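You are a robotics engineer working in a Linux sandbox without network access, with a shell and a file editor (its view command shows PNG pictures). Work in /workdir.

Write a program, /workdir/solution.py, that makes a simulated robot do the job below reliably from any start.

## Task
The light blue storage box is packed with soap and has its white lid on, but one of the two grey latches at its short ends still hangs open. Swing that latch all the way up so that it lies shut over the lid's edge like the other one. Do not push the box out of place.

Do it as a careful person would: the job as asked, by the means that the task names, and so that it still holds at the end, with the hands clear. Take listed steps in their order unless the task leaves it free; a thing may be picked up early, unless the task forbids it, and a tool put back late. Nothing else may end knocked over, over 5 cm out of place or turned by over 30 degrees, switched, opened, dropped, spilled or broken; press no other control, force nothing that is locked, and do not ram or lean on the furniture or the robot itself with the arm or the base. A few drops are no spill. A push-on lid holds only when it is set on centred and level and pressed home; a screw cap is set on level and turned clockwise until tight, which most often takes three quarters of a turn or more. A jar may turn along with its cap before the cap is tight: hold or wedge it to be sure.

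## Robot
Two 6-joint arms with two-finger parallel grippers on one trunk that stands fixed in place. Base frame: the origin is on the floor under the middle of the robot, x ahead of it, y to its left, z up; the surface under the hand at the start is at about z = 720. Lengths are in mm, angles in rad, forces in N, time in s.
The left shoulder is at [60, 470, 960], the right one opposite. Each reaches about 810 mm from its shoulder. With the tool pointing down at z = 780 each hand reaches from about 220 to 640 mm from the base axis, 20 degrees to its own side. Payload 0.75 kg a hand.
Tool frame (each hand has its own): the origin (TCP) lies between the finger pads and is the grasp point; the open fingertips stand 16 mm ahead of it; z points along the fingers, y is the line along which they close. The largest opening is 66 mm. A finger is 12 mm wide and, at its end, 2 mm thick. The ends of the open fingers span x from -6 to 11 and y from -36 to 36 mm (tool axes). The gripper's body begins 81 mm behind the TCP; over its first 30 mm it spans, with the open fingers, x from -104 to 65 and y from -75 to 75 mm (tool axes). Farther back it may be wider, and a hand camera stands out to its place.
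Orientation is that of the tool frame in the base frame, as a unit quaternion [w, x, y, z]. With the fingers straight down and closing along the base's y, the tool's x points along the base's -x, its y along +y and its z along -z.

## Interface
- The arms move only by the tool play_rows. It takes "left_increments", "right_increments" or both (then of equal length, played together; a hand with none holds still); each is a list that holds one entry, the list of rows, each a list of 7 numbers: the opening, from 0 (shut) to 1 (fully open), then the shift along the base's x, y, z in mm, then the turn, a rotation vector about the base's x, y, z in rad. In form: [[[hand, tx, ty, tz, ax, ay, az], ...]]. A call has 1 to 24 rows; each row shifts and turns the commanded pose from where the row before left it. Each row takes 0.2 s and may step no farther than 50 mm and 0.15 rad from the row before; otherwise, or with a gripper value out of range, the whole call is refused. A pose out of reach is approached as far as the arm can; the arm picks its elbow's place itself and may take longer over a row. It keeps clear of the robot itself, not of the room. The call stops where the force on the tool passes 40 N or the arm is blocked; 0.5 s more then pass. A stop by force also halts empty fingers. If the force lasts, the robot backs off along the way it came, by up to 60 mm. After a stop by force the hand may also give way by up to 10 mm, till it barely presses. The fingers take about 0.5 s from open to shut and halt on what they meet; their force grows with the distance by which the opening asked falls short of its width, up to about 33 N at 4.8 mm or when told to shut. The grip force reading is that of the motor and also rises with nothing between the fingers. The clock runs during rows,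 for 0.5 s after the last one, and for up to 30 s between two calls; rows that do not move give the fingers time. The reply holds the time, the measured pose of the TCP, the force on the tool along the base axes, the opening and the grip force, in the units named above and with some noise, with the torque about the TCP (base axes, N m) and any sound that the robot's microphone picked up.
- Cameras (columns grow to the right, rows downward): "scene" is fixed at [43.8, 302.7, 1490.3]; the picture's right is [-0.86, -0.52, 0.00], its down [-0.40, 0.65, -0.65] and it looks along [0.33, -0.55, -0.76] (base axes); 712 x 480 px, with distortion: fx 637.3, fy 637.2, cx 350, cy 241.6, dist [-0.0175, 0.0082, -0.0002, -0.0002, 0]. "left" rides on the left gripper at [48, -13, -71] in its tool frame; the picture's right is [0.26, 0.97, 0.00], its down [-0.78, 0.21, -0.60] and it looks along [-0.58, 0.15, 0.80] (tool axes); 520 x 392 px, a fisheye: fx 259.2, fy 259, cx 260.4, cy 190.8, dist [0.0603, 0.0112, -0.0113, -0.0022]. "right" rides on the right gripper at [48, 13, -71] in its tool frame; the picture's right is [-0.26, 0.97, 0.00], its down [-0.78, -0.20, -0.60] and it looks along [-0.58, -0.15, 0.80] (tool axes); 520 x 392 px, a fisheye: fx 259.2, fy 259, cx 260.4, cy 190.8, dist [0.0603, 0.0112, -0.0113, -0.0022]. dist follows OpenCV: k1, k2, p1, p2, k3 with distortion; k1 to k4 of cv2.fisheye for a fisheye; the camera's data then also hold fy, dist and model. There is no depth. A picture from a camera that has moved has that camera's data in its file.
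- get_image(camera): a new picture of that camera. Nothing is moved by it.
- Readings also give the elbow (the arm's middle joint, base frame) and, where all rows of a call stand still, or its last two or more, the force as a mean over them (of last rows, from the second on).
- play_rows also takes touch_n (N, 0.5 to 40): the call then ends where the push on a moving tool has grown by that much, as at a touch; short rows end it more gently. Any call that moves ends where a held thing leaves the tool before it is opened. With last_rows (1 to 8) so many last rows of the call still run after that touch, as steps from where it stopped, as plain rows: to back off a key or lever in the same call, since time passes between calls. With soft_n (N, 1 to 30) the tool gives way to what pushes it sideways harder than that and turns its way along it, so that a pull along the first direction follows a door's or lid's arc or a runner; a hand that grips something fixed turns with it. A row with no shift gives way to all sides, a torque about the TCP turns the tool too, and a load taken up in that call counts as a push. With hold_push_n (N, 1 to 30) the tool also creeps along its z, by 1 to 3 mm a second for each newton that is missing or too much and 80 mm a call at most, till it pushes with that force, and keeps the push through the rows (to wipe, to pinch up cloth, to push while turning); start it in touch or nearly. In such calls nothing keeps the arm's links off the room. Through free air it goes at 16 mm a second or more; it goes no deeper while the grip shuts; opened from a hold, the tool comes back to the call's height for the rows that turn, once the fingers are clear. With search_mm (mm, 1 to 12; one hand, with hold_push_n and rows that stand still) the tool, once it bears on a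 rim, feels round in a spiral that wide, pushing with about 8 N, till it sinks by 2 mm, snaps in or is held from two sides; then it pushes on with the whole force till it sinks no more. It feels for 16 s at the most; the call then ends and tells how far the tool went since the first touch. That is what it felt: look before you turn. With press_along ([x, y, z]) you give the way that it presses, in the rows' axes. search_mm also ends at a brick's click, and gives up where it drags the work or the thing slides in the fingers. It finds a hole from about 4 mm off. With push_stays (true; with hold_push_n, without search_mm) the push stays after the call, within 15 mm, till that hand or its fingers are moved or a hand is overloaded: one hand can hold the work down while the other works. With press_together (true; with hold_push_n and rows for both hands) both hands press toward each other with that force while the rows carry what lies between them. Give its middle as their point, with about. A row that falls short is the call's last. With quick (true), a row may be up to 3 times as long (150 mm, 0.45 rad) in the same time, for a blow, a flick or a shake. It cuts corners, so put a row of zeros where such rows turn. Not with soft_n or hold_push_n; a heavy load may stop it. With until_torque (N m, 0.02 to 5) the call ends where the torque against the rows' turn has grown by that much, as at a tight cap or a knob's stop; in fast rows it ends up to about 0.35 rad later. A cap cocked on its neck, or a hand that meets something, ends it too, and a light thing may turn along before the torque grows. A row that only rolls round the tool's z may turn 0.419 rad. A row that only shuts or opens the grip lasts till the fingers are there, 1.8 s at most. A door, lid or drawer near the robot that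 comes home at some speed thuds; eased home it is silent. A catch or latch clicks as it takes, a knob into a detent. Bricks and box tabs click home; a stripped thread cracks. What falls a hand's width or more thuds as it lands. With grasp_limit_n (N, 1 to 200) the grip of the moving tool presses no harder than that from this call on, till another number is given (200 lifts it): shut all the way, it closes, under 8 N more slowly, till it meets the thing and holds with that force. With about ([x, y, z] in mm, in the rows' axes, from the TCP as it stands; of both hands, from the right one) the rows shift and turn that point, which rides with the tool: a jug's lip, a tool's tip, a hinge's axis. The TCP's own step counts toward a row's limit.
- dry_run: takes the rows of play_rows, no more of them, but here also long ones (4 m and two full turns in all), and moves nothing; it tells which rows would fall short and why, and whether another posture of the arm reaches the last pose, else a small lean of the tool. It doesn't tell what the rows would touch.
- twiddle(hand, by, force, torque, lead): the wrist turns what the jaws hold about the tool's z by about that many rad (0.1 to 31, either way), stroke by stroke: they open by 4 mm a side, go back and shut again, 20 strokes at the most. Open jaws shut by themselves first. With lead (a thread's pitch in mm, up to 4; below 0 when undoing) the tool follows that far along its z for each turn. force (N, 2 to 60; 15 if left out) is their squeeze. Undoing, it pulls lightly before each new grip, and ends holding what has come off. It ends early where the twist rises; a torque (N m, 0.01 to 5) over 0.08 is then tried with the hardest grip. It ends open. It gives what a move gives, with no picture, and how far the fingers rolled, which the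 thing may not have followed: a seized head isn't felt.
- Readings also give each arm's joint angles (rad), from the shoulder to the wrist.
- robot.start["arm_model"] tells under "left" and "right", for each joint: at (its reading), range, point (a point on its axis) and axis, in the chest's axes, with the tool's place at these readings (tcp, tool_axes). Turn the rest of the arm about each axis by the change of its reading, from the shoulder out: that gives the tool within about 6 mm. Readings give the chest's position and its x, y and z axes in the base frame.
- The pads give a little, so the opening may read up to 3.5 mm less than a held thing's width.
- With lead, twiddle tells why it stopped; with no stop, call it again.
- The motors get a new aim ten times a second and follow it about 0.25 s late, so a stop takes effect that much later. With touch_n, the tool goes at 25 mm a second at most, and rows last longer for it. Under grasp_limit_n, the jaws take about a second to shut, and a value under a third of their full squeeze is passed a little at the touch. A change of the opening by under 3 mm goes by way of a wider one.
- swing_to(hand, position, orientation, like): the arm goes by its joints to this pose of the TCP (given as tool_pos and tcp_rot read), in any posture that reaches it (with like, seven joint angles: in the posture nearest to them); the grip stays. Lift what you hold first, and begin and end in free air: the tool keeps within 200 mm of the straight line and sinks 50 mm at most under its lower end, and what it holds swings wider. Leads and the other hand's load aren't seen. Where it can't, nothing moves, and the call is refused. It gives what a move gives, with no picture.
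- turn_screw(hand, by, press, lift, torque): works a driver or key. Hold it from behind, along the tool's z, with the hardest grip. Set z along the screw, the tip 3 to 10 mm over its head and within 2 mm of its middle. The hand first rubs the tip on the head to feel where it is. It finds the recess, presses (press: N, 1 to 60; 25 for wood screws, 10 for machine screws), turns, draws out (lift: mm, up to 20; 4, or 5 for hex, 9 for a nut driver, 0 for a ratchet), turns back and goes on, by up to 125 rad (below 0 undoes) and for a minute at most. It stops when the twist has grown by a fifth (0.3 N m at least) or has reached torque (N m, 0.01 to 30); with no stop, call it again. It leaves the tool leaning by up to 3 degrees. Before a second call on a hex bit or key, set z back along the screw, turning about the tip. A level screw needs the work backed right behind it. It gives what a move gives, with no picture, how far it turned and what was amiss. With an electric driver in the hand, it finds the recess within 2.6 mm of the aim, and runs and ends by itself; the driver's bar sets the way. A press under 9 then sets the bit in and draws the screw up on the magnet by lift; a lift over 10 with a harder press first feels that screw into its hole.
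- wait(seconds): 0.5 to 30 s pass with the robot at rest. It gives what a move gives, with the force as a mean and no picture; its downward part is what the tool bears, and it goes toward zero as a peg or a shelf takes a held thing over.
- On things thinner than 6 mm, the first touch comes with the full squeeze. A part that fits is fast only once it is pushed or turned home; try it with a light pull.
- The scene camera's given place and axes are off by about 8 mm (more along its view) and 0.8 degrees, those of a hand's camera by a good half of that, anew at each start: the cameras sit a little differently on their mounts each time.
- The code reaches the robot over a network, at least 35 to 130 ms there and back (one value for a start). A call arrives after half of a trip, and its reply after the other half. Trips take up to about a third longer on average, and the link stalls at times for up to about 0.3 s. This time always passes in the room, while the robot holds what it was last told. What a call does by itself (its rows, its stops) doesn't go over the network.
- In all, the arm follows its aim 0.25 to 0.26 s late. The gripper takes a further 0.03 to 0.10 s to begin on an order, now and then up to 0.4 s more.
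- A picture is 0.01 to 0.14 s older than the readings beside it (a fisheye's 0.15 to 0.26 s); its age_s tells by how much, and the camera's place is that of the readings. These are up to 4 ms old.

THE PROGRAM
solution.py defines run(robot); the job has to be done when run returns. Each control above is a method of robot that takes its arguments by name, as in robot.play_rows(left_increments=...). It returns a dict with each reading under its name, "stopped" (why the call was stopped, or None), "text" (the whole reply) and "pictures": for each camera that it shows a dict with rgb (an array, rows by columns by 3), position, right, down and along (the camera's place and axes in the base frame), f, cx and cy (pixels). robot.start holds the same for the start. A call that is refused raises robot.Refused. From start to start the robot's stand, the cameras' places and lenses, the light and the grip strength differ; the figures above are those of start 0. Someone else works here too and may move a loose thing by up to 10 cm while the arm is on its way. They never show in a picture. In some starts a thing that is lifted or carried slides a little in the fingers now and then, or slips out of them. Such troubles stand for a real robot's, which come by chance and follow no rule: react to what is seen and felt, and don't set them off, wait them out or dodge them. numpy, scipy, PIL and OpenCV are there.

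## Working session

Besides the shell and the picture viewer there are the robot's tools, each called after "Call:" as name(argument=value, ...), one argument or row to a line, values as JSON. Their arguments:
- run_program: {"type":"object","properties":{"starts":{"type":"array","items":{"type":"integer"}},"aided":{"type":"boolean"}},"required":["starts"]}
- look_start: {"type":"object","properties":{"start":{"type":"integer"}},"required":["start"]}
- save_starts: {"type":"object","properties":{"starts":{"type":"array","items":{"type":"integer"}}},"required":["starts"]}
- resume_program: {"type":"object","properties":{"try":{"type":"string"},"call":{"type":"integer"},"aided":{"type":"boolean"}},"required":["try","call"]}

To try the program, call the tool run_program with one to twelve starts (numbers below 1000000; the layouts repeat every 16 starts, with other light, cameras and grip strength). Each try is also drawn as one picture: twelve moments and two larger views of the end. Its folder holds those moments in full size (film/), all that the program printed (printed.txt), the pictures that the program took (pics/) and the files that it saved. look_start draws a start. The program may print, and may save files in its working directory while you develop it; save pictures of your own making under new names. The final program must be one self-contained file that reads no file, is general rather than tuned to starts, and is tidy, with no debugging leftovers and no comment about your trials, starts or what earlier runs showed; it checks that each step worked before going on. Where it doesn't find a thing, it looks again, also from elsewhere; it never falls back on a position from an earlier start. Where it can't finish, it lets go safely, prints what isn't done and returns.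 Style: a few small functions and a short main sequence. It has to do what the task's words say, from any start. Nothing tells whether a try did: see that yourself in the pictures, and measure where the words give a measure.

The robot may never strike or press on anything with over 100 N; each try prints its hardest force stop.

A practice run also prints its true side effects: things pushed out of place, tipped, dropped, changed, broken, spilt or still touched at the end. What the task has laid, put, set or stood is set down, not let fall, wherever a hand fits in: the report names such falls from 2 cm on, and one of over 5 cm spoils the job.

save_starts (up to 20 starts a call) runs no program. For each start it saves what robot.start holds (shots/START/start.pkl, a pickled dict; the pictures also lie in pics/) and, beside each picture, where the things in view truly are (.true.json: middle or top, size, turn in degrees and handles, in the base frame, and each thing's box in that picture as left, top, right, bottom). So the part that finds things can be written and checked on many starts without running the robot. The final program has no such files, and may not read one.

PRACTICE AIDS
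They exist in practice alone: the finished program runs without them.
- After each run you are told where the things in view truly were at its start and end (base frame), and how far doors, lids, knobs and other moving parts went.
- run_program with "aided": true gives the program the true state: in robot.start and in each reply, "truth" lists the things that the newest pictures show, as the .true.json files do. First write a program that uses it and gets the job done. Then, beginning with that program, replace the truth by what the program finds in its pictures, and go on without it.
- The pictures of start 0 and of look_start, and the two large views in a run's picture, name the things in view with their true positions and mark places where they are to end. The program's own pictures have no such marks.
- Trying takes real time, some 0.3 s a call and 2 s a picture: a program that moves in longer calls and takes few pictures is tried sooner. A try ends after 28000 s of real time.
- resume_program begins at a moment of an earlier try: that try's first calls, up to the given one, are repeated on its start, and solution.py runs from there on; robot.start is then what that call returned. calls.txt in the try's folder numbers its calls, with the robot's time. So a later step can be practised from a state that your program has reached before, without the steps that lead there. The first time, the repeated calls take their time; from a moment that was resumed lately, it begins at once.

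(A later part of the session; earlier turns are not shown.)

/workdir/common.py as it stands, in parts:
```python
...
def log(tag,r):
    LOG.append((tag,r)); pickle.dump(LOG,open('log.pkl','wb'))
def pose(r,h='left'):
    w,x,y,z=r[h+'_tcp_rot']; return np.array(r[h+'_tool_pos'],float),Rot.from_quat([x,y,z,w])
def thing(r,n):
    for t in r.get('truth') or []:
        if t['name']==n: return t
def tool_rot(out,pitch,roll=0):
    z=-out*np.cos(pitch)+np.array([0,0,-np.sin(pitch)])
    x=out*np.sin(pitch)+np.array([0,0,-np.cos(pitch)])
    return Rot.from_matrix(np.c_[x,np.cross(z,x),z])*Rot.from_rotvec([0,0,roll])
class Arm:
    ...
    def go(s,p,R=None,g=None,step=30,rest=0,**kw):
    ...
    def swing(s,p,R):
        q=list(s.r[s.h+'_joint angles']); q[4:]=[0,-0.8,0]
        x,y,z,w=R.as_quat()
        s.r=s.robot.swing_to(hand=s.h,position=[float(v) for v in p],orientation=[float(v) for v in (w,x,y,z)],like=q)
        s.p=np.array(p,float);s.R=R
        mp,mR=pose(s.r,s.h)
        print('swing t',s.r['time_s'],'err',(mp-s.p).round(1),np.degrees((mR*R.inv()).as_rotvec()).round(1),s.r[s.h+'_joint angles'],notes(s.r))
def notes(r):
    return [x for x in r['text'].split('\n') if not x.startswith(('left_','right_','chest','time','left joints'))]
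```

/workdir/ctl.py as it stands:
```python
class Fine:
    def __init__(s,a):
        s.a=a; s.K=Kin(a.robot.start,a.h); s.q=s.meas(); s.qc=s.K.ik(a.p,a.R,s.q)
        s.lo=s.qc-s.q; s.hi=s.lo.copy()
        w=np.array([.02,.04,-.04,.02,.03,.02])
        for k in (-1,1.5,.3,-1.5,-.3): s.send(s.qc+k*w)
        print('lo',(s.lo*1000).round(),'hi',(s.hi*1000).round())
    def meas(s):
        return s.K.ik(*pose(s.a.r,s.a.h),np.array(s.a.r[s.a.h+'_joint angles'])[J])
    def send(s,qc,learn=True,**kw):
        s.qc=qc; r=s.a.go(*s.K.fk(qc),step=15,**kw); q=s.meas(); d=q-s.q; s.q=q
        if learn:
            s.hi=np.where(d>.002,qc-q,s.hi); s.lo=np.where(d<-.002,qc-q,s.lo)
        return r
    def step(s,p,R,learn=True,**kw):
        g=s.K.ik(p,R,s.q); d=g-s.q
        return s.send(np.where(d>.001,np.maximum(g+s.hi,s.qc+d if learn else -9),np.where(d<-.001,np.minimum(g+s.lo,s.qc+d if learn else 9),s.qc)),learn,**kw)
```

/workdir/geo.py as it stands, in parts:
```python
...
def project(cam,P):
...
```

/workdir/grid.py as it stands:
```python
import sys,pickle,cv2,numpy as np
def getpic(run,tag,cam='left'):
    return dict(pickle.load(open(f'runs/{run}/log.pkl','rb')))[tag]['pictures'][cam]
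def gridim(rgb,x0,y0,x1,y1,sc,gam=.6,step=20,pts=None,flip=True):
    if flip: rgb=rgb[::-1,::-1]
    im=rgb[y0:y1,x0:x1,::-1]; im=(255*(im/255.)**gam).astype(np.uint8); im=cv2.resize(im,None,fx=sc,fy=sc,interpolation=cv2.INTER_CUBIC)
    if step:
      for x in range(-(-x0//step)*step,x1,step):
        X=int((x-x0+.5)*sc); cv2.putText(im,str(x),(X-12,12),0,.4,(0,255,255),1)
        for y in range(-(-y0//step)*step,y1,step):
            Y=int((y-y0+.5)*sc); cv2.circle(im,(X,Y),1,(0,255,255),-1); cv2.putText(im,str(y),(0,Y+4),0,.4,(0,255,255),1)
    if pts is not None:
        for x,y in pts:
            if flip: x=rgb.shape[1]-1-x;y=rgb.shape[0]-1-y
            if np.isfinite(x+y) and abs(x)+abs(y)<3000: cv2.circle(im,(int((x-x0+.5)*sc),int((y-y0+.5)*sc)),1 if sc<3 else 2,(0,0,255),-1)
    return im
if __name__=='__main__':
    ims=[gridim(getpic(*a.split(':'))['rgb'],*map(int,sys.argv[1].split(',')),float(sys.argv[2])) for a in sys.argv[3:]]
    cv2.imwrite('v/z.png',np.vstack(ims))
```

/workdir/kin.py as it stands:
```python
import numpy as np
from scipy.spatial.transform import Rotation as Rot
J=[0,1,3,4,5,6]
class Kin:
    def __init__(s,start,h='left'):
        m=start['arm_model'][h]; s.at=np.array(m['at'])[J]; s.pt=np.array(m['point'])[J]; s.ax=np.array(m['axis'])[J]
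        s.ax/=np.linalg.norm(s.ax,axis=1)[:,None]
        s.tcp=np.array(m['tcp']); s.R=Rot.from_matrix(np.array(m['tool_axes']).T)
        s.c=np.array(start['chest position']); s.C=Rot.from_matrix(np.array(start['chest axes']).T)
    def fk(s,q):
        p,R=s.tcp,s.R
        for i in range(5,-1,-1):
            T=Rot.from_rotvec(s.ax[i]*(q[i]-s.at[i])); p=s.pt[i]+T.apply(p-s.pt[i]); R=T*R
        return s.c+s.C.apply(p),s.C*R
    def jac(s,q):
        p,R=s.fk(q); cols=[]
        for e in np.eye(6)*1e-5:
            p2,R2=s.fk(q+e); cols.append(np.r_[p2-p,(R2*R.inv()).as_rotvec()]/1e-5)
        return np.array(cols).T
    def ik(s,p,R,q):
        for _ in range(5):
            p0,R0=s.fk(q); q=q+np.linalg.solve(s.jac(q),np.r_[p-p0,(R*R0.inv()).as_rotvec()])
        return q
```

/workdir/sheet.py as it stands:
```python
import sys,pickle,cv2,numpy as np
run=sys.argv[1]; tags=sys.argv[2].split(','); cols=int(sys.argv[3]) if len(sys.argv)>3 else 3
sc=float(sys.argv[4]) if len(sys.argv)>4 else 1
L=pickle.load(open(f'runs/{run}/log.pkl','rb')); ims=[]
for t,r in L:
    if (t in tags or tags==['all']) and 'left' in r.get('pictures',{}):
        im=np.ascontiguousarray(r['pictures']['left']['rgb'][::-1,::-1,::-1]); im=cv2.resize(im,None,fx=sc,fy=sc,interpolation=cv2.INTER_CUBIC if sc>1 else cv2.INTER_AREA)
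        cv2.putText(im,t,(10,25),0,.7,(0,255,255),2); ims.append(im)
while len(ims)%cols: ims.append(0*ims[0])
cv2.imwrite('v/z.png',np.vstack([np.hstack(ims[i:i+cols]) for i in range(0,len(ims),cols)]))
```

View /workdir/v/z.png

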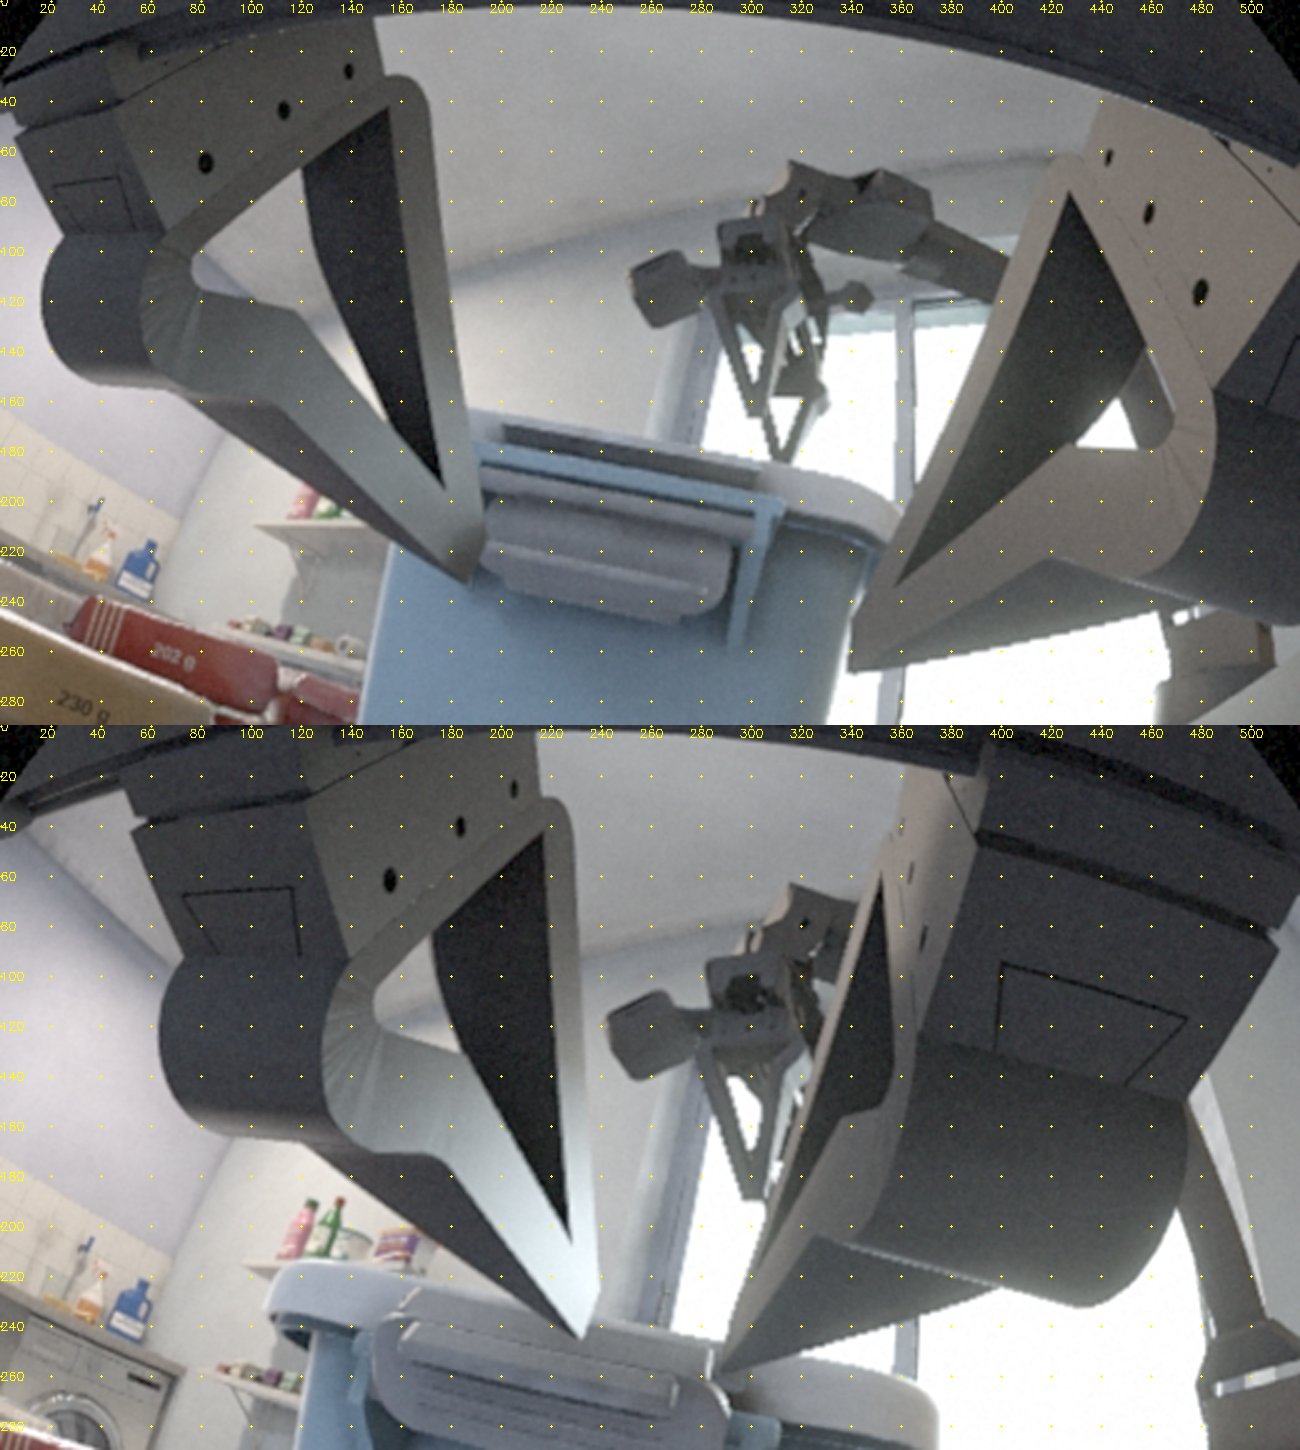

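```bash
cd /workdir; cat > fing.py <<'E'
from grid import *; from geo import *; from common import *
from scipy.optimize import least_squares
np.set_printoptions(suppress=True,linewidth=200)
L=dict(pickle.load(open('runs/005_start5/log.pkl','rb')))
def toolcam(d,h='left'):
    c=dict(d['pictures'][h]); p,R=pose(d,h)
    c['position']=R.inv().apply(c['position']-p)
    for k in('right','down','along'): c[k]=R.inv().apply(c[k])
    return c
if __name__=='__main__':
  c=toolcam(L['start']); print(L['c']['last']['left_width'],L['s12']['last']['left_width'])
  obs=[(66,1,dict(A=(467,584),B=(484,548),C=(441,489),D=(388,105),H1=(206,162),H2=(284,110),H3=(349,71),K=(278,405),E=(428,105),M=(163,237),N=(66,232),O=(160,388),Q=(142,320),S=(42,305))),
  (66,-1,dict(A=(848,671),B=(853,625),C=(896,587),D=(1070,191),H1=(1201,292),H2=(1148,213),H3=(1108,157),K=(1058,557),M=(1212,387))),
  (23,1,dict(A=(582,1339),B=(599,1298),C=(571,1246),D=(543,828),H1=(390,880),H2=(461,827),H3=(514,789),K=(440,1157),E=(573,830),M=(349,960),N=(187,955))),
  (23,-1,dict(A=(721,1372),D=(882,872),H1=(924,937),H2=(911,872),H3=(902,826),K=(818,1236),M=(917,1042),N=(1186,1100)))]
  names=['A','B','C','D','H1','H2','H3','K','E','M','N']
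  def res(x):
    P=dict(zip(names,x[6:].reshape(-1,3))); r=[]
    cc=dict(c); cc['position']=c['position']+x[:3]
    for k in('right','down','along'): cc[k]=Rot.from_rotvec(x[3:6]).apply(c[k])
    for w,s,d in obs:
        for n,(u,v) in d.items():
            if n not in P: continue
            px=np.array([519,391])-(np.array([u,v%725])/2.5-.5)
            r+=list(project(cc,(P[n]+[0,w/2,0])*[1,s,1])-px)
    return np.r_[r,x[3:6]/.007,10*(P['A'][0]+P['B'][0]),10*(P['A'][2]-16)]
  s=least_squares(res,np.zeros(6+3*len(names)))
  print(s.x[:3].round(1),np.degrees(s.x[3:6]).round(2),np.abs(s.fun).max(),s.fun.std())
  for n,p in zip(names,s.x[6:].reshape(-1,3)): print(n,p.round(1))
E
python3 fing.py
```

```text
66.0 23.4
[  1.7   0.6 -13.2] [-0.25  0.    0.32] 3.0347171128634898 0.71116253984549
A [ 3.9  0.6 16. ]
B [-3.9  0.1 14.7]
C [-0.3  1.5 -5.8]
D [-21.6   7.6 -56.8]
H1 [  7.7   8.2 -63.5]
H2 [ -4.3   8.1 -63.4]
H3 [-16.3   8.  -63.4]
K [ 14.4   6.5 -38.5]
E [-30.7   7.4 -53.7]
M [ 15.2   8.2 -60.4]
N [ 14.1  27.8 -60.3]
```

```bash
cd /workdir; cat > main.py <<'E'
def run(robot):
    np.set_printoptions(suppress=True)
    L=thing(robot.start,'blue box right latch'); lid=thing(robot.start,'box lid')
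    y=np.radians(lid['yaw']); out=np.array([np.cos(y),np.sin(y),0]); up=np.array([0,0,1.]); side=np.cross(up,out)
    B=np.array([out,side,up])
    P=np.array(L['pivot']); a=Arm(robot); log('start',robot.start)
    TIP=np.array([0,33,16.])
    def shot(tag,scene=False):
        r=robot.get_image(camera='left'); r['last']=a.r; log(tag,r)
        if scene: log(tag+'s',robot.get_image(camera='scene'))
        return r
    def tip(u,z,pitch=8,pic=None,n=1,v=0,**kw):
        R=tool_rot(out,np.radians(pitch),-np.pi/2)
        for _ in range(n): r=f.step(P+out*u+up*z+side*v-R.apply(TIP),R,**kw)
        p,Rm=pose(r)
        if pic: shot(pic,pic in('end','e'))
        l=thing(r,'blue box right latch'); b=thing(r,'box lid')
        print(r['time_s'],pic,'aim',u,z,'tip',(B@(p+Rm.apply(TIP)-P)).round(1),'F',(B@r['left_contact_force']).round(),'latch',l and l['now'],b and (B@(np.array(b['centre'])-lid['centre'])).round(),notes(r))
    a.swing(P+out*100+up*130,tool_rot(out,np.radians(8),-np.pi/2)); shot('0',True)
    f=Fine(a)
    tip(80,50,pic='a',n=2)
    tip(50,10,pic='b',n=2)
    tip(40,-40,pic='c',n=2)
    tip(20,-40,pic='d',n=2)
    tip(10,-40);tip(0,-40)
    tip(-10,-40,pic='e')
    for i,(u,z) in enumerate([(-11,-35),(-11,-30),(-11,-25),(-7,-23),(-2,-22),(3,-20),(8,-17),(12,-12),(15,-6),(16,0),(16,6),(14,11),(11,15),(8,16),(5,17),(2,17),(-1,17),(-4,17),(-7,17)]):
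        tip(u,z,pic=f's{i}',learn=False)
    tip(30,15,learn=False)
    tip(50,10,pic='end')
    print('.'*2500)
E
cat common.py kin.py ctl.py main.py > solution.py; sed -i "s/print('.'\*2500)/pass/" solution.py
```

```text
(no output)
```

Call:
run_program(
  starts=[5,0],
  aided=true,
)

```text
start 5: the program ran to its end; ended at 38 s after 67 calls; force stops 0; side effects: none; picture: runs/006_start5/film.png
truly, at the start (base frame, mm): blue box right latch middle [381.0, -29.0, 831.0], turned to 168.0 degrees (shut 0.0, open 168.0); box lid middle [447.0, -170.0, 870.0], turned 115.0 degrees; lid carry handle middle [470.0, -159.0, 877.0], turned to -0.0 degrees (shut 0.0, open 90.0); storage box middle [447.0, -170.0, 795.0], turned 115.0 degrees; blue box left latch middle [516.0, -318.0, 860.0], turned to 0.0 degrees (shut 0.0, open 168.0); soap pack middle [629.0, -142.0, 772.0], turned 160.0 degrees; soap pack middle [605.0, -125.0, 737.0], turned 91.0 degrees; clear plastic bag middle [607.0, 178.0, 755.0]; soap pack middle [621.0, -267.0, 742.0], turned 103.0 degrees; soap pack middle [350.0, 400.0, 736.0], turned 90.0 degrees; bare soap bar middle [639.0, 166.0, 764.0], turned 160.0 degrees; soap pack middle [645.0, -53.0, 770.0], turned 67.0 degrees; bare soap bar middle [639.0, 165.0, 735.0], turned 159.0 degrees; soap pack middle [595.0, 5.0, 740.0], turned 80.0 degrees; soap pack middle [674.0, -95.0, 734.0], turned 94.0 degrees; soap pack middle [702.0, -212.0, 737.0], turned 114.0 degrees
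truly, at the end (base frame, mm): blue box right latch middle [384.0, -35.0, 860.0], turned to -0.0 degrees (shut 0.0, open 168.0); box lid middle [454.0, -183.0, 870.0], turned 115.0 degrees; lid carry handle middle [476.0, -172.0, 877.0], turned to -0.0 degrees (shut 0.0, open 90.0); storage box middle [454.0, -183.0, 795.0], turned 115.0 degrees; blue box left latch middle [523.0, -330.0, 860.0], turned to 0.0 degrees (shut 0.0, open 168.0); soap pack middle [595.0, 5.0, 740.0], turned 80.0 degrees; soap pack middle [629.0, -142.0, 772.0], turned 160.0 degrees; soap pack middle [605.0, -125.0, 737.0], turned 91.0 degrees; soap pack middle [621.0, -267.0, 742.0], turned 103.0 degrees; soap pack middle [645.0, -53.0, 770.0], turned 67.0 degrees; clear plastic bag middle [607.0, 178.0, 755.0]; bare soap bar middle [639.0, 166.0, 764.0], turned 160.0 degrees; soap pack middle [665.0, 39.0, 734.0], turned 96.0 degrees; bare soap bar middle [639.0, 165.0, 735.0], turned 159.0 degrees; soap pack middle [674.0, -95.0, 734.0], turned 94.0 degrees; soap pack middle [702.0, -212.0, 737.0], turned 114.0 degrees
truly, parts that move: blue box right latch turns from 0 (shut) to 168 (open) degrees: 168 at the start, -0 to 168 on the way, -0 at the end; lid carry handle turns from 0 (shut) to 90 (open) degrees: -0 at the start, -0 to -0 on the way, -0 at the end; blue box left latch turns from 0 (shut) to 168 (open) degrees: 0 at the start, 0 to 0 on the way, 0 at the end
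 1.787] []
lo [ -1. -39. -11.   7.  -6.  -3.] hi [  5.  -4.   5.   3.  -0. -10.]
10.0 a aim 80 50 tip [79.6  0.2 49.4] F [9. 4. 6.] latch 168.0 [0. 0. 0.] []
12.2 b aim 50 10 tip [49.9 -0.2  9.9] F [10.  1.  8.] latch 168.0 [0. 0. 0.] []
14.6 c aim 40 -40 tip [ 40.3   0.6 -39.6] F [-10.  -3. -14.] latch 168.0 [0. 0. 0.] []
16.6 d aim 20 -40 tip [ 19.    1.3 -41.3] F [ 6.  0. -7.] latch 168.0 [0. 0. 0.] []
17.6 None aim 10 -40 tip [ 10.9  -0.3 -39.5] F [12.  0.  8.] latch 168.0 [0. 0. 0.] []
18.4 None aim 0 -40 tip [  0.4   1.  -40.8] F [12.  3.  8.] latch 168.0 [0. 0. 0.] []
19.2 e aim -10 -40 tip [ -8.7  -0.6 -39.6] F [13.  2.  8.] latch 168.0 [0. 0. 0.] []
20.2 s0 aim -11 -35 tip [-10.5   1.1 -36.5] F [ 4.  1. -8.] latch 168.0 [0. 0. 0.] []
21.1 s1 aim -11 -30 tip [ -9.    0.7 -35.3] F [-13.  -4. -14.] latch 164.7 [0. 0. 0.] []
21.9 s2 aim -11 -25 tip [ -7.9   0.8 -35.6] F [-13.  -2. -19.] latch 162.6 [0. 0. 0.] []
22.7 s3 aim -7 -23 tip [ -3.4   0.9 -36.3] F [-15.  -3. -16.] latch 153.6 [0. 0. 0.] []
23.5 s4 aim -2 -22 tip [  1.2   0.8 -36.1] F [-15.  -2. -17.] latch 144.2 [0. 0. 0.] []
24.4 s5 aim 3 -20 tip [  7.1   0.9 -34.9] F [-15.  -2. -17.] latch 132.8 [0. 0. 0.] []
25.2 s6 aim 8 -17 tip [ 12.3   1.1 -32.6] F [-13.  -2. -17.] latch 121.4 [0. 0. 0.] []
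26.0 s7 aim 12 -12 tip [ 16.1   1.  -30. ] F [-11.  -2. -19.] latch 112.6 [0. 0. 0.] []
26.8 s8 aim 15 -6 tip [ 16.8   1.  -15.4] F [-11.  -1. -11.] latch 72.5 [-1.  0.  0.] []
27.7 s9 aim 16 0 tip [14.9  0.5 -1.7] F [-12.  -2. -13.] latch 42.6 [-1.  0.  0.] []
28.5 s10 aim 16 6 tip [15.4  0.5  3.6] F [-12.  -3. -13.] latch 30.0 [-1.  0.  0.] []
29.3 s11 aim 14 11 tip [12.6 -0.1  9.4] F [  5.   1. -11.] latch 15.3 [-1.  0.  0.] []
30.2 s12 aim 11 15 tip [11.3 -0.   9.3] F [ 10.   2. -11.] latch 14.7 [-1. -0.  0.] []
31.0 s13 aim 8 16 tip [10.2 -0.   9.8] F [ 11.   3. -11.] latch 12.8 [-2. -0.  0.] []
31.8 s14 aim 5 17 tip [ 6.7 -0.3 13. ] F [  8.  -1. -11.] latch -0.0 [-2. -0.  0.] []
32.6 s15 aim 2 17 tip [ 3.7 -0.2 13.7] F [ 12.   1. -12.] latch -0.0 [-4. -0.  0.] []
33.7 s16 aim -1 17 tip [-0.9 -0.6 13.8] F [18.  3.  9.] latch -0.0 [-9. -0.  0.] []
34.5 s17 aim -4 17 tip [-3.5 -0.8 13.8] F [22.  4.  6.] latch -0.0 [-11.  -0.   0.] []
35.4 s18 aim -7 17 tip [-5.9 -0.7 13.9] F [22.  3.  3.] latch -0.0 [-14.  -1.   0.] []
36.6 None aim 30 15 tip [30.7  1.1 13.2] F [-13.  -2. -10.] latch -0.0 [-15.  -1.   0.] []
37.6 end aim 50 10 tip [50.2 -0.3  8.9] F [-12.  -2. -11.] latch -0.0 [-15.  -1.   0.] []

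start 0: the program ran to its end; ended at 40 s after 67 calls; force stops 0; side effects: none; picture: runs/006_start0/film.png
truly, at the start (base frame, mm): blue box right latch middle [331.0, -29.0, 831.0], turned to 168.0 degrees (shut 0.0, open 168.0); box lid middle [397.0, -170.0, 870.0], turned 115.0 degrees; lid carry handle middle [420.0, -159.0, 877.0], turned to -0.0 degrees (shut 0.0, open 90.0); storage box middle [397.0, -170.0, 795.0], turned 115.0 degrees; blue box left latch middle [466.0, -318.0, 860.0], turned to 0.0 degrees (shut 0.0, open 168.0); clear plastic bag middle [557.0, 178.0, 755.0]; soap pack middle [545.0, 5.0, 740.0], turned 80.0 degrees; bare soap bar middle [589.0, 166.0, 764.0], turned 160.0 degrees; bare soap bar middle [589.0, 165.0, 735.0], turned 159.0 degrees; soap pack middle [595.0, -53.0, 770.0], turned 68.0 degrees; soap pack middle [579.0, -142.0, 772.0], turned 160.0 degrees; soap pack middle [615.0, 39.0, 734.0], turned 96.0 degrees; soap pack middle [555.0, -125.0, 737.0], turned 91.0 degrees; soap pack middle [300.0, 400.0, 736.0], turned 90.0 degrees; soap pack middle [571.0, -266.0, 742.0], turned 103.0 degrees; soap pack middle [624.0, -95.0, 734.0], turned 94.0 degrees
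truly, at the end (base frame, mm): blue box right latch middle [338.0, -44.0, 831.0], turned to 168.0 degrees (shut 0.0, open 168.0); box lid middle [405.0, -186.0, 870.0], turned 115.0 degrees; lid carry handle middle [428.0, -175.0, 877.0], turned to -0.0 degrees (shut 0.0, open 90.0); storage box middle [404.0, -185.0, 795.0], turned 115.0 degrees; soap pack middle [545.0, 5.0, 740.0], turned 80.0 degrees; blue box left latch middle [474.0, -333.0, 860.0], turned to 0.8 degrees (shut 0.0, open 168.0); soap pack middle [595.0, -53.0, 770.0], turned 68.0 degrees; clear plastic bag middle [557.0, 178.0, 755.0]; soap pack middle [555.0, -125.0, 737.0], turned 91.0 degrees; bare soap bar middle [589.0, 166.0, 764.0], turned 160.0 degrees; soap pack middle [579.0, -142.0, 772.0], turned 160.0 degrees; soap pack middle [615.0, 39.0, 734.0], turned 96.0 degrees; bare soap bar middle [589.0, 165.0, 735.0], turned 159.0 degrees; soap pack middle [624.0, -95.0, 734.0], turned 94.0 degrees; soap pack middle [300.0, 400.0, 736.0], turned 90.0 degrees; soap pack middle [571.0, -266.0, 742.0], turned 103.0 degrees
truly, parts that move: blue box right latch turns from 0 (shut) to 168 (open) degrees: 168 at the start, 168 to 168 on the way, 168 at the end; lid carry handle turns from 0 (shut) to 90 (open) degrees: -0 at the start, -0 to -0 on the way, -0 at the end; blue box left latch turns from 0 (shut) to 168 (open) degrees: 0 at the start, 0 to 2 on the way, 0.8 at the end
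 80 50 tip [80.4  1.5 48.6] F [  2.  -1. -13.] latch 168.0 [0. 0. 0.] []
12.7 b aim 50 10 tip [49.   1.3 10.1] F [11.  3.  9.] latch 168.0 [0. 0. 0.] []
14.9 c aim 40 -40 tip [ 42.   -0.9 -42.6] F [ -9.  -2. -14.] latch 168.0 [0. 0. 0.] []
16.7 d aim 20 -40 tip [ 16.8  -0.5 -32.6] F [10.  0.  9.] latch 168.0 [0. 0. 0.] []
17.7 None aim 10 -40 tip [  7.9  -0.7 -33.3] F [11.  0. 10.] latch 168.0 [-1. -0.  0.] []
18.5 None aim 0 -40 tip [ -2.4  -0.8 -33.3] F [19.  2. 15.] latch 168.0 [-8. -1.  0.] []
19.2 e aim -10 -40 tip [-12.3  -0.3 -33.8] F [20.  1. 18.] latch 168.0 [-18.  -0.   0.] []
20.4 s0 aim -11 -35 tip [-12.3   0.2 -33.3] F [-4. -2. -4.] latch 168.0 [-19.  -0.   0.] []
21.3 s1 aim -11 -30 tip [-11.2  -1.8 -32.7] F [-13.  -1. -10.] latch 168.0 [-18.  -1.   0.] []
22.1 s2 aim -11 -25 tip [ -9.7  -1.3 -32.6] F [-11.  -2. -12.] latch 168.0 [-19.  -0.   0.] []
23.1 s3 aim -7 -23 tip [ -6.1   1.4 -29.5] F [-13.  -2. -12.] latch 168.0 [-18.  -0.   0.] []
23.9 s4 aim -2 -22 tip [ -0.9  -0.9 -27.7] F [-13.  -1. -12.] latch 168.0 [-18.  -0.   0.] []
24.7 s5 aim 3 -20 tip [  3.8   1.3 -25.6] F [-12.  -3. -12.] latch 168.0 [-18.  -0.   0.] []
25.6 s6 aim 8 -17 tip [  9.6  -2.  -27.7] F [-10.  -1. -13.] latch 168.0 [-18.  -0.   0.] []
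26.4 s7 aim 12 -12 tip [ 11.9   1.  -16.2] F [-13.  -3. -12.] latch 168.0 [-18.  -0.   0.] []
27.2 s8 aim 15 -6 tip [ 16.8  -3.7 -15.4] F [-11.  -1. -14.] latch 168.0 [-18.  -0.   0.] []
28.3 s9 aim 16 0 tip [15.8  1.9 -3.1] F [-13.  -0. -11.] latch 168.0 [-18.  -0.   0.] []
29.1 s10 aim 16 6 tip [18.2 -2.6 -3.3] F [-12.  -1. -13.] latch 168.0 [-18.  -0.   0.] []
30.1 s11 aim 14 11 tip [15.9  2.1  5.4] F [ -1.  -1. -10.] latch 168.0 [-18.  -0.   0.] []
31.0 s12 aim 11 15 tip [16.5 -1.7  3.2] F [  5.   1. -10.] latch 168.0 [-18.  -0.   0.] []
31.8 s13 aim 8 16 tip [11.6  0.3  9.2] F [ 2. -1. -9.] latch 168.0 [-18.  -0.   0.] []
32.8 s14 aim 5 17 tip [9.  0.4 8.4] F [ 6. -1. -8.] latch 168.0 [-18.  -0.   0.] []
33.8 s15 aim 2 17 tip [7.3 2.5 3.1] F [11.  2.  8.] latch 168.0 [-18.  -0.   0.] []
34.9 s16 aim -1 17 tip [4.6 2.  4.5] F [  4.   2. -10.] latch 168.0 [-18.  -0.   0.] []
35.7 s17 aim -4 17 tip [-1.6 -2.7 14.4] F [ 4.  1. -5.] latch 168.0 [-18.  -0.   0.] []
36.9 s18 aim -7 17 tip [-1.9  0.4 -2.3] F [13.  2.  6.] latch 168.0 [-18.  -0.   0.] []
38.4 None aim 30 15 tip [29.4 -2.2 11.1] F [-13.  -2. -11.] latch 168.0 [-18.  -0.   0.] []
39.4 end aim 50 10 tip [49.8 -2.7 11.4] F [-12.  -0. -12.] latch 168.0 [-18.  -0.   0.] []
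```

```bash
cd /workdir; head -3 runs/006_start0/printed.txt; python3 -c "
import pickle
from common import *
for run in ['006_start0']:
  for t,r in pickle.load(open(f'runs/{run}/log.pkl','rb')):
    if 'last' in r: print(t,r['last']['left_joint angles'],notes(r['last']))
print(dict(pickle.load(open(f'runs/006_start5/log.pkl','rb')))['s14']['last']['text'])
"; python3 sheet.py 006_start5 0,a,b,c,d,e,s3,s7,s9,s12,s14,end 3 1
```

```text
swing t 3.5 err [  1.7  -0.2 -16.2] [2.  1.3 0.3] [1.004, 0.161, 0.0, 2.4, -0.173, -0.812, 1.672] []
lo [ -5. -31. -13.  -1. -13.  -1.] hi [ 4. -2.  4. -3.  2.  3.]
10.3 a aim 80 50 tip [80.4  1.5 48.6] F [  2.  -1. -13.] latch 168.0 [0. 0. 0.] []
0 [1.004, 0.161, 0.0, 2.4, -0.173, -0.812, 1.672] []
a [1.014, 0.305, 0.0, 2.386, -0.143, -0.981, 1.635] []
b [1.021, 0.492, 0.0, 2.258, -0.138, -1.042, 1.62] []
c [1.023, 0.679, 0.0, 2.189, -0.122, -1.154, 1.599] []
d [1.031, 0.686, 0.0, 2.103, -0.115, -1.094, 1.614] []
e [1.04, 0.73, 0.0, 1.986, -0.11, -1.026, 1.62] []
s0 [1.042, 0.714, 0.0, 1.986, -0.108, -0.988, 1.621] []
s1 [1.035, 0.712, 0.0, 1.99, -0.119, -0.993, 1.621] []
s2 [1.037, 0.696, 0.0, 1.995, -0.119, -0.956, 1.618] []
s3 [1.04, 0.693, 0.0, 2.014, -0.12, -0.991, 1.618] []
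s4 [1.035, 0.679, 0.0, 2.035, -0.117, -0.997, 1.618] []
s5 [1.037, 0.667, 0.0, 2.058, -0.119, -1.012, 1.618] []
s6 [1.03, 0.654, 0.0, 2.077, -0.12, -0.995, 1.614] []
s7 [1.035, 0.627, 0.0, 2.098, -0.119, -1.012, 1.614] []
s8 [1.026, 0.604, 0.0, 2.114, -0.122, -0.979, 1.62] []
s9 [1.035, 0.579, 0.0, 2.122, -0.126, -0.99, 1.621] []
s10 [1.028, 0.564, 0.0, 2.128, -0.127, -0.953, 1.623] []
s11 [1.037, 0.552, 0.0, 2.128, -0.124, -0.965, 1.621] []
s12 [1.03, 0.545, 0.0, 2.124, -0.127, -0.929, 1.627] []
s13 [1.033, 0.543, 0.0, 2.11, -0.129, -0.93, 1.627] []
s14 [1.035, 0.541, 0.0, 2.098, -0.127, -0.902, 1.628] []
s15 [1.037, 0.562, 0.0, 2.089, -0.133, -0.918, 1.628] []
s16 [1.038, 0.555, 0.0, 2.077, -0.133, -0.883, 1.63] []
s17 [1.031, 0.555, 0.0, 2.061, -0.131, -0.902, 1.634] []
s18 [1.037, 0.581, 0.0, 2.044, -0.133, -0.867, 1.634] []
end [1.014, 0.487, 0.0, 2.262, -0.134, -1.042, 1.625] []
time_s: 31.8
left_tool_pos: [372.9, -10.8, 894.0]
left_tcp_rot: [0.141, -0.167, 0.738, -0.638]
left_contact_force: [-2.7, 7.5, -10.6]
left_ft_torque: [-0.09, -0.07, -0.13]
left_width: 66.0
left_grasp_force: 0.0
left_joint angles: [0.923, 0.593, 0.0, 1.977, -0.272, -0.869, 1.723]
left_elbow: [190.9, 296.9, 1176.1]
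right_tool_pos: [399.2, -193.4, 995.0]
right_tcp_rot: [-0.004, -0.002, 1.0, -0.004]
right_contact_force: [-0.5, -1.3, -0.1]
right_ft_torque: [0.05, 0.0, 0.06]
right_width: 66.0
right_grasp_force: 0.0
right_joint angles: [0.684, 0.288, 0.0, 1.401, 0.0, 1.464, 0.681]
right_elbow: [170.1, -380.0, 1230.9]
left joints allow a turn about the tool's z of: [4.712, -1.222]
chest position: [0.0, 0.0, 960.0]
chest axes: [[1.0, 0.0, 0.0], [0.0, 1.0, 0.0], [0.0, 0.0, 1.0]]
```

View /workdir/v/z.png

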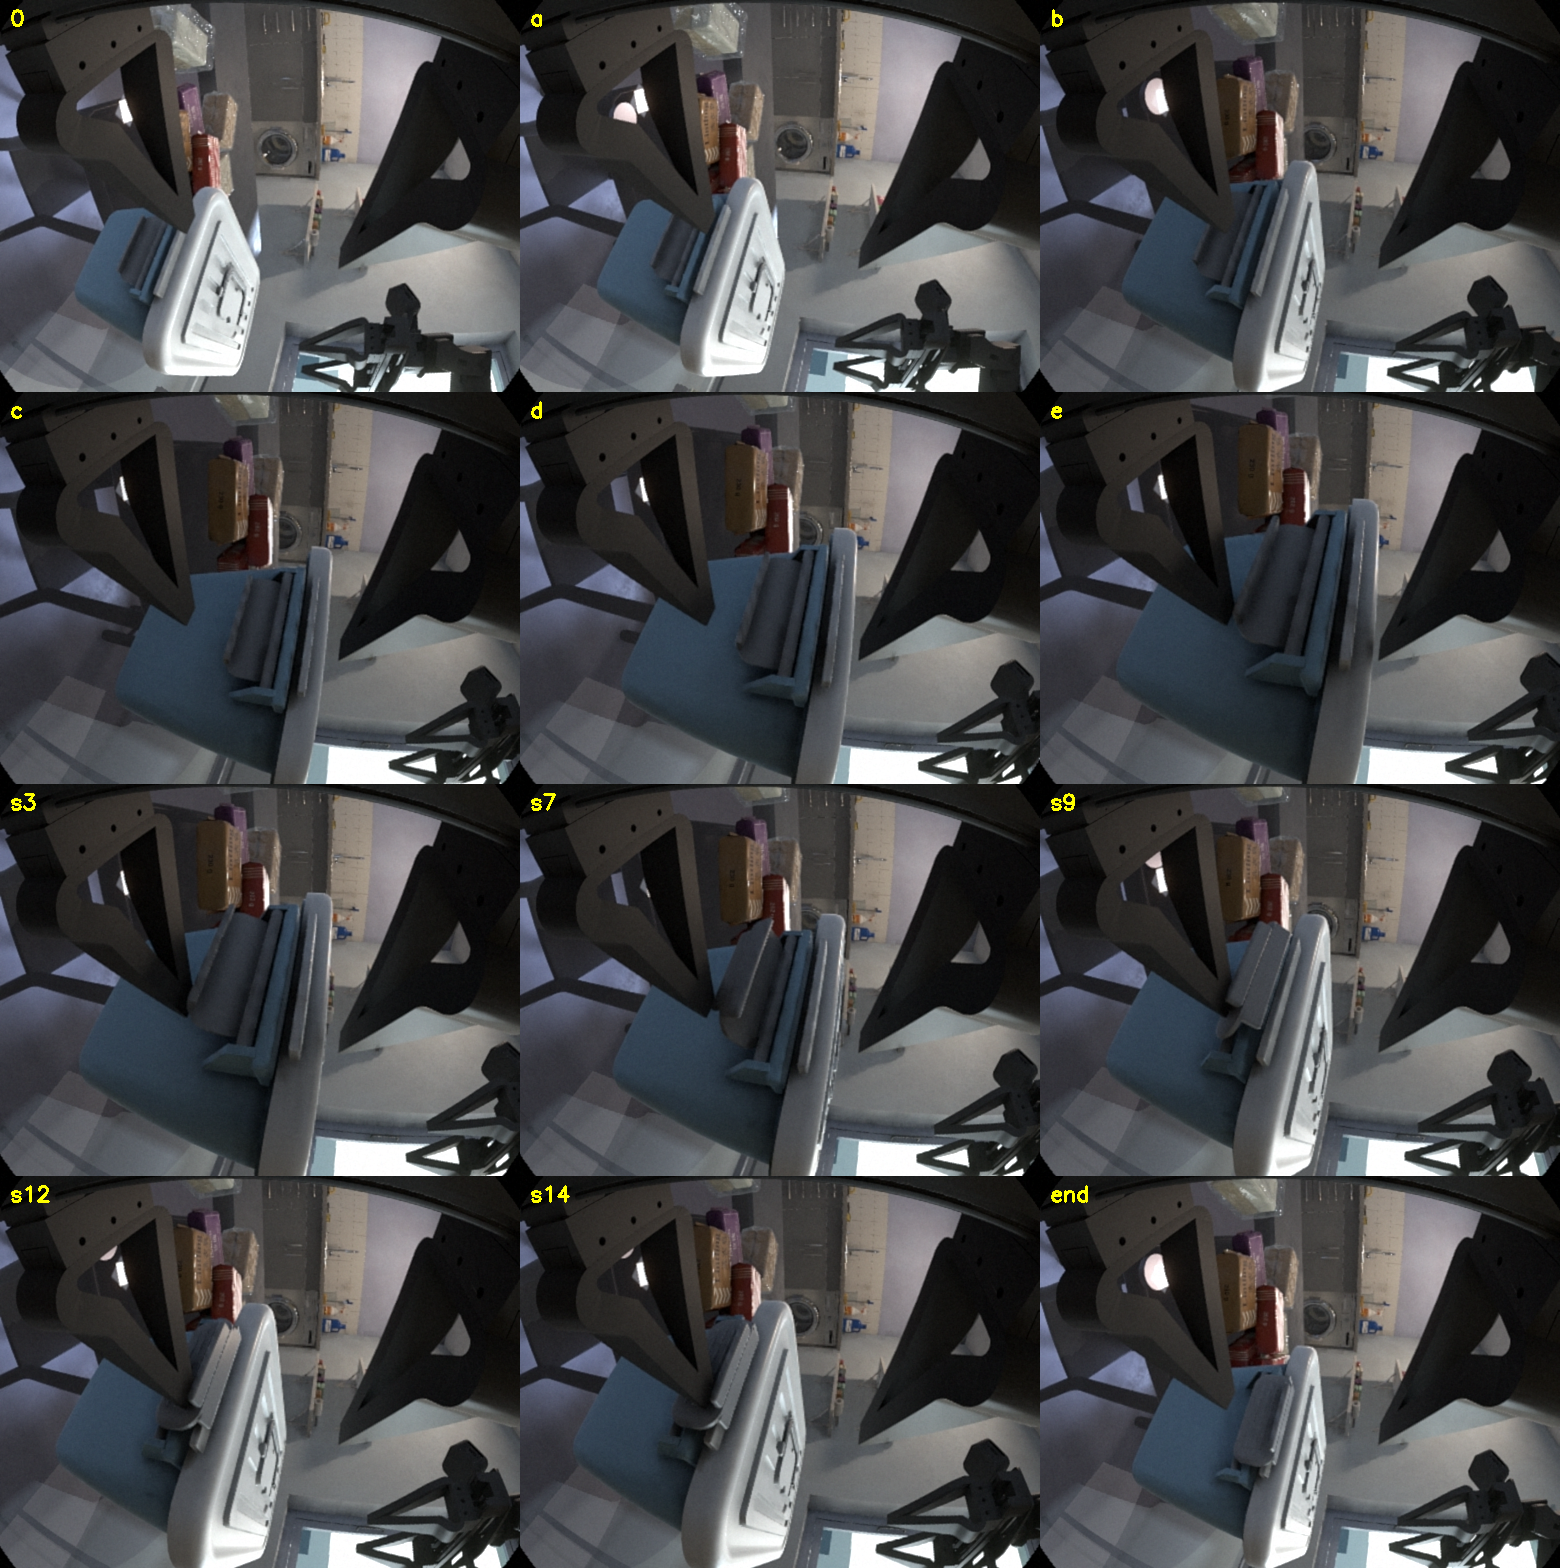

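```bash
cd /workdir; cat > main.py <<'E'
def run(robot):
    np.set_printoptions(suppress=True)
    L=thing(robot.start,'blue box right latch'); lid=thing(robot.start,'box lid')
    y=np.radians(lid['yaw']); out=np.array([np.cos(y),np.sin(y),0]); up=np.array([0,0,1.]); side=np.cross(up,out)
    P=np.array(L['pivot']); a=Arm(robot); log('start',robot.start)
    TIP=np.array([0,33,16.])
    def shot(tag,scene=False):
        r=robot.get_image(camera='left'); r['last']=a.r; log(tag,r)
        if scene: log(tag+'s',robot.get_image(camera='scene'))
        return r
    R=tool_rot(out,np.radians(8),-np.pi/2)
    a.go(P+out*100+up*190,tool_rot(out,np.radians(85))); shot('top',True)
    a.swing(P+out*100+up*130,R); shot('0',True)
    for t,u,v,z in [('a',80,0,40),('b',70,0,0),('c',70,0,-35),('d',45,0,-35),('e',45,25,-35),('f',45,-25,-10),('g',55,0,-10)]:
        a.go(P+out*u+up*z+side*v-R.apply(TIP),R); shot(t)
    K=Kin(robot.start); meas=lambda:K.ik(*pose(a.r),np.array(a.r['left_joint angles'])[J])
    q0=K.ik(a.p,a.R,meas()); D=[]
    for i in range(70):
        qc=q0+np.array([.015,.05,.035,.03,.04,.03])*np.sin(i*2*np.pi/np.array([17,30,23,19,26,21]))
        a.go(*K.fk(qc)); D.append([qc,meas(),np.array(a.r['left_joint angles'])[J]])
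        if i%5==0: shot(f'w{i}')
    np.save('id.npy',D)
E
cat common.py kin.py ctl.py main.py > solution.py
```

```text
(no output)
```

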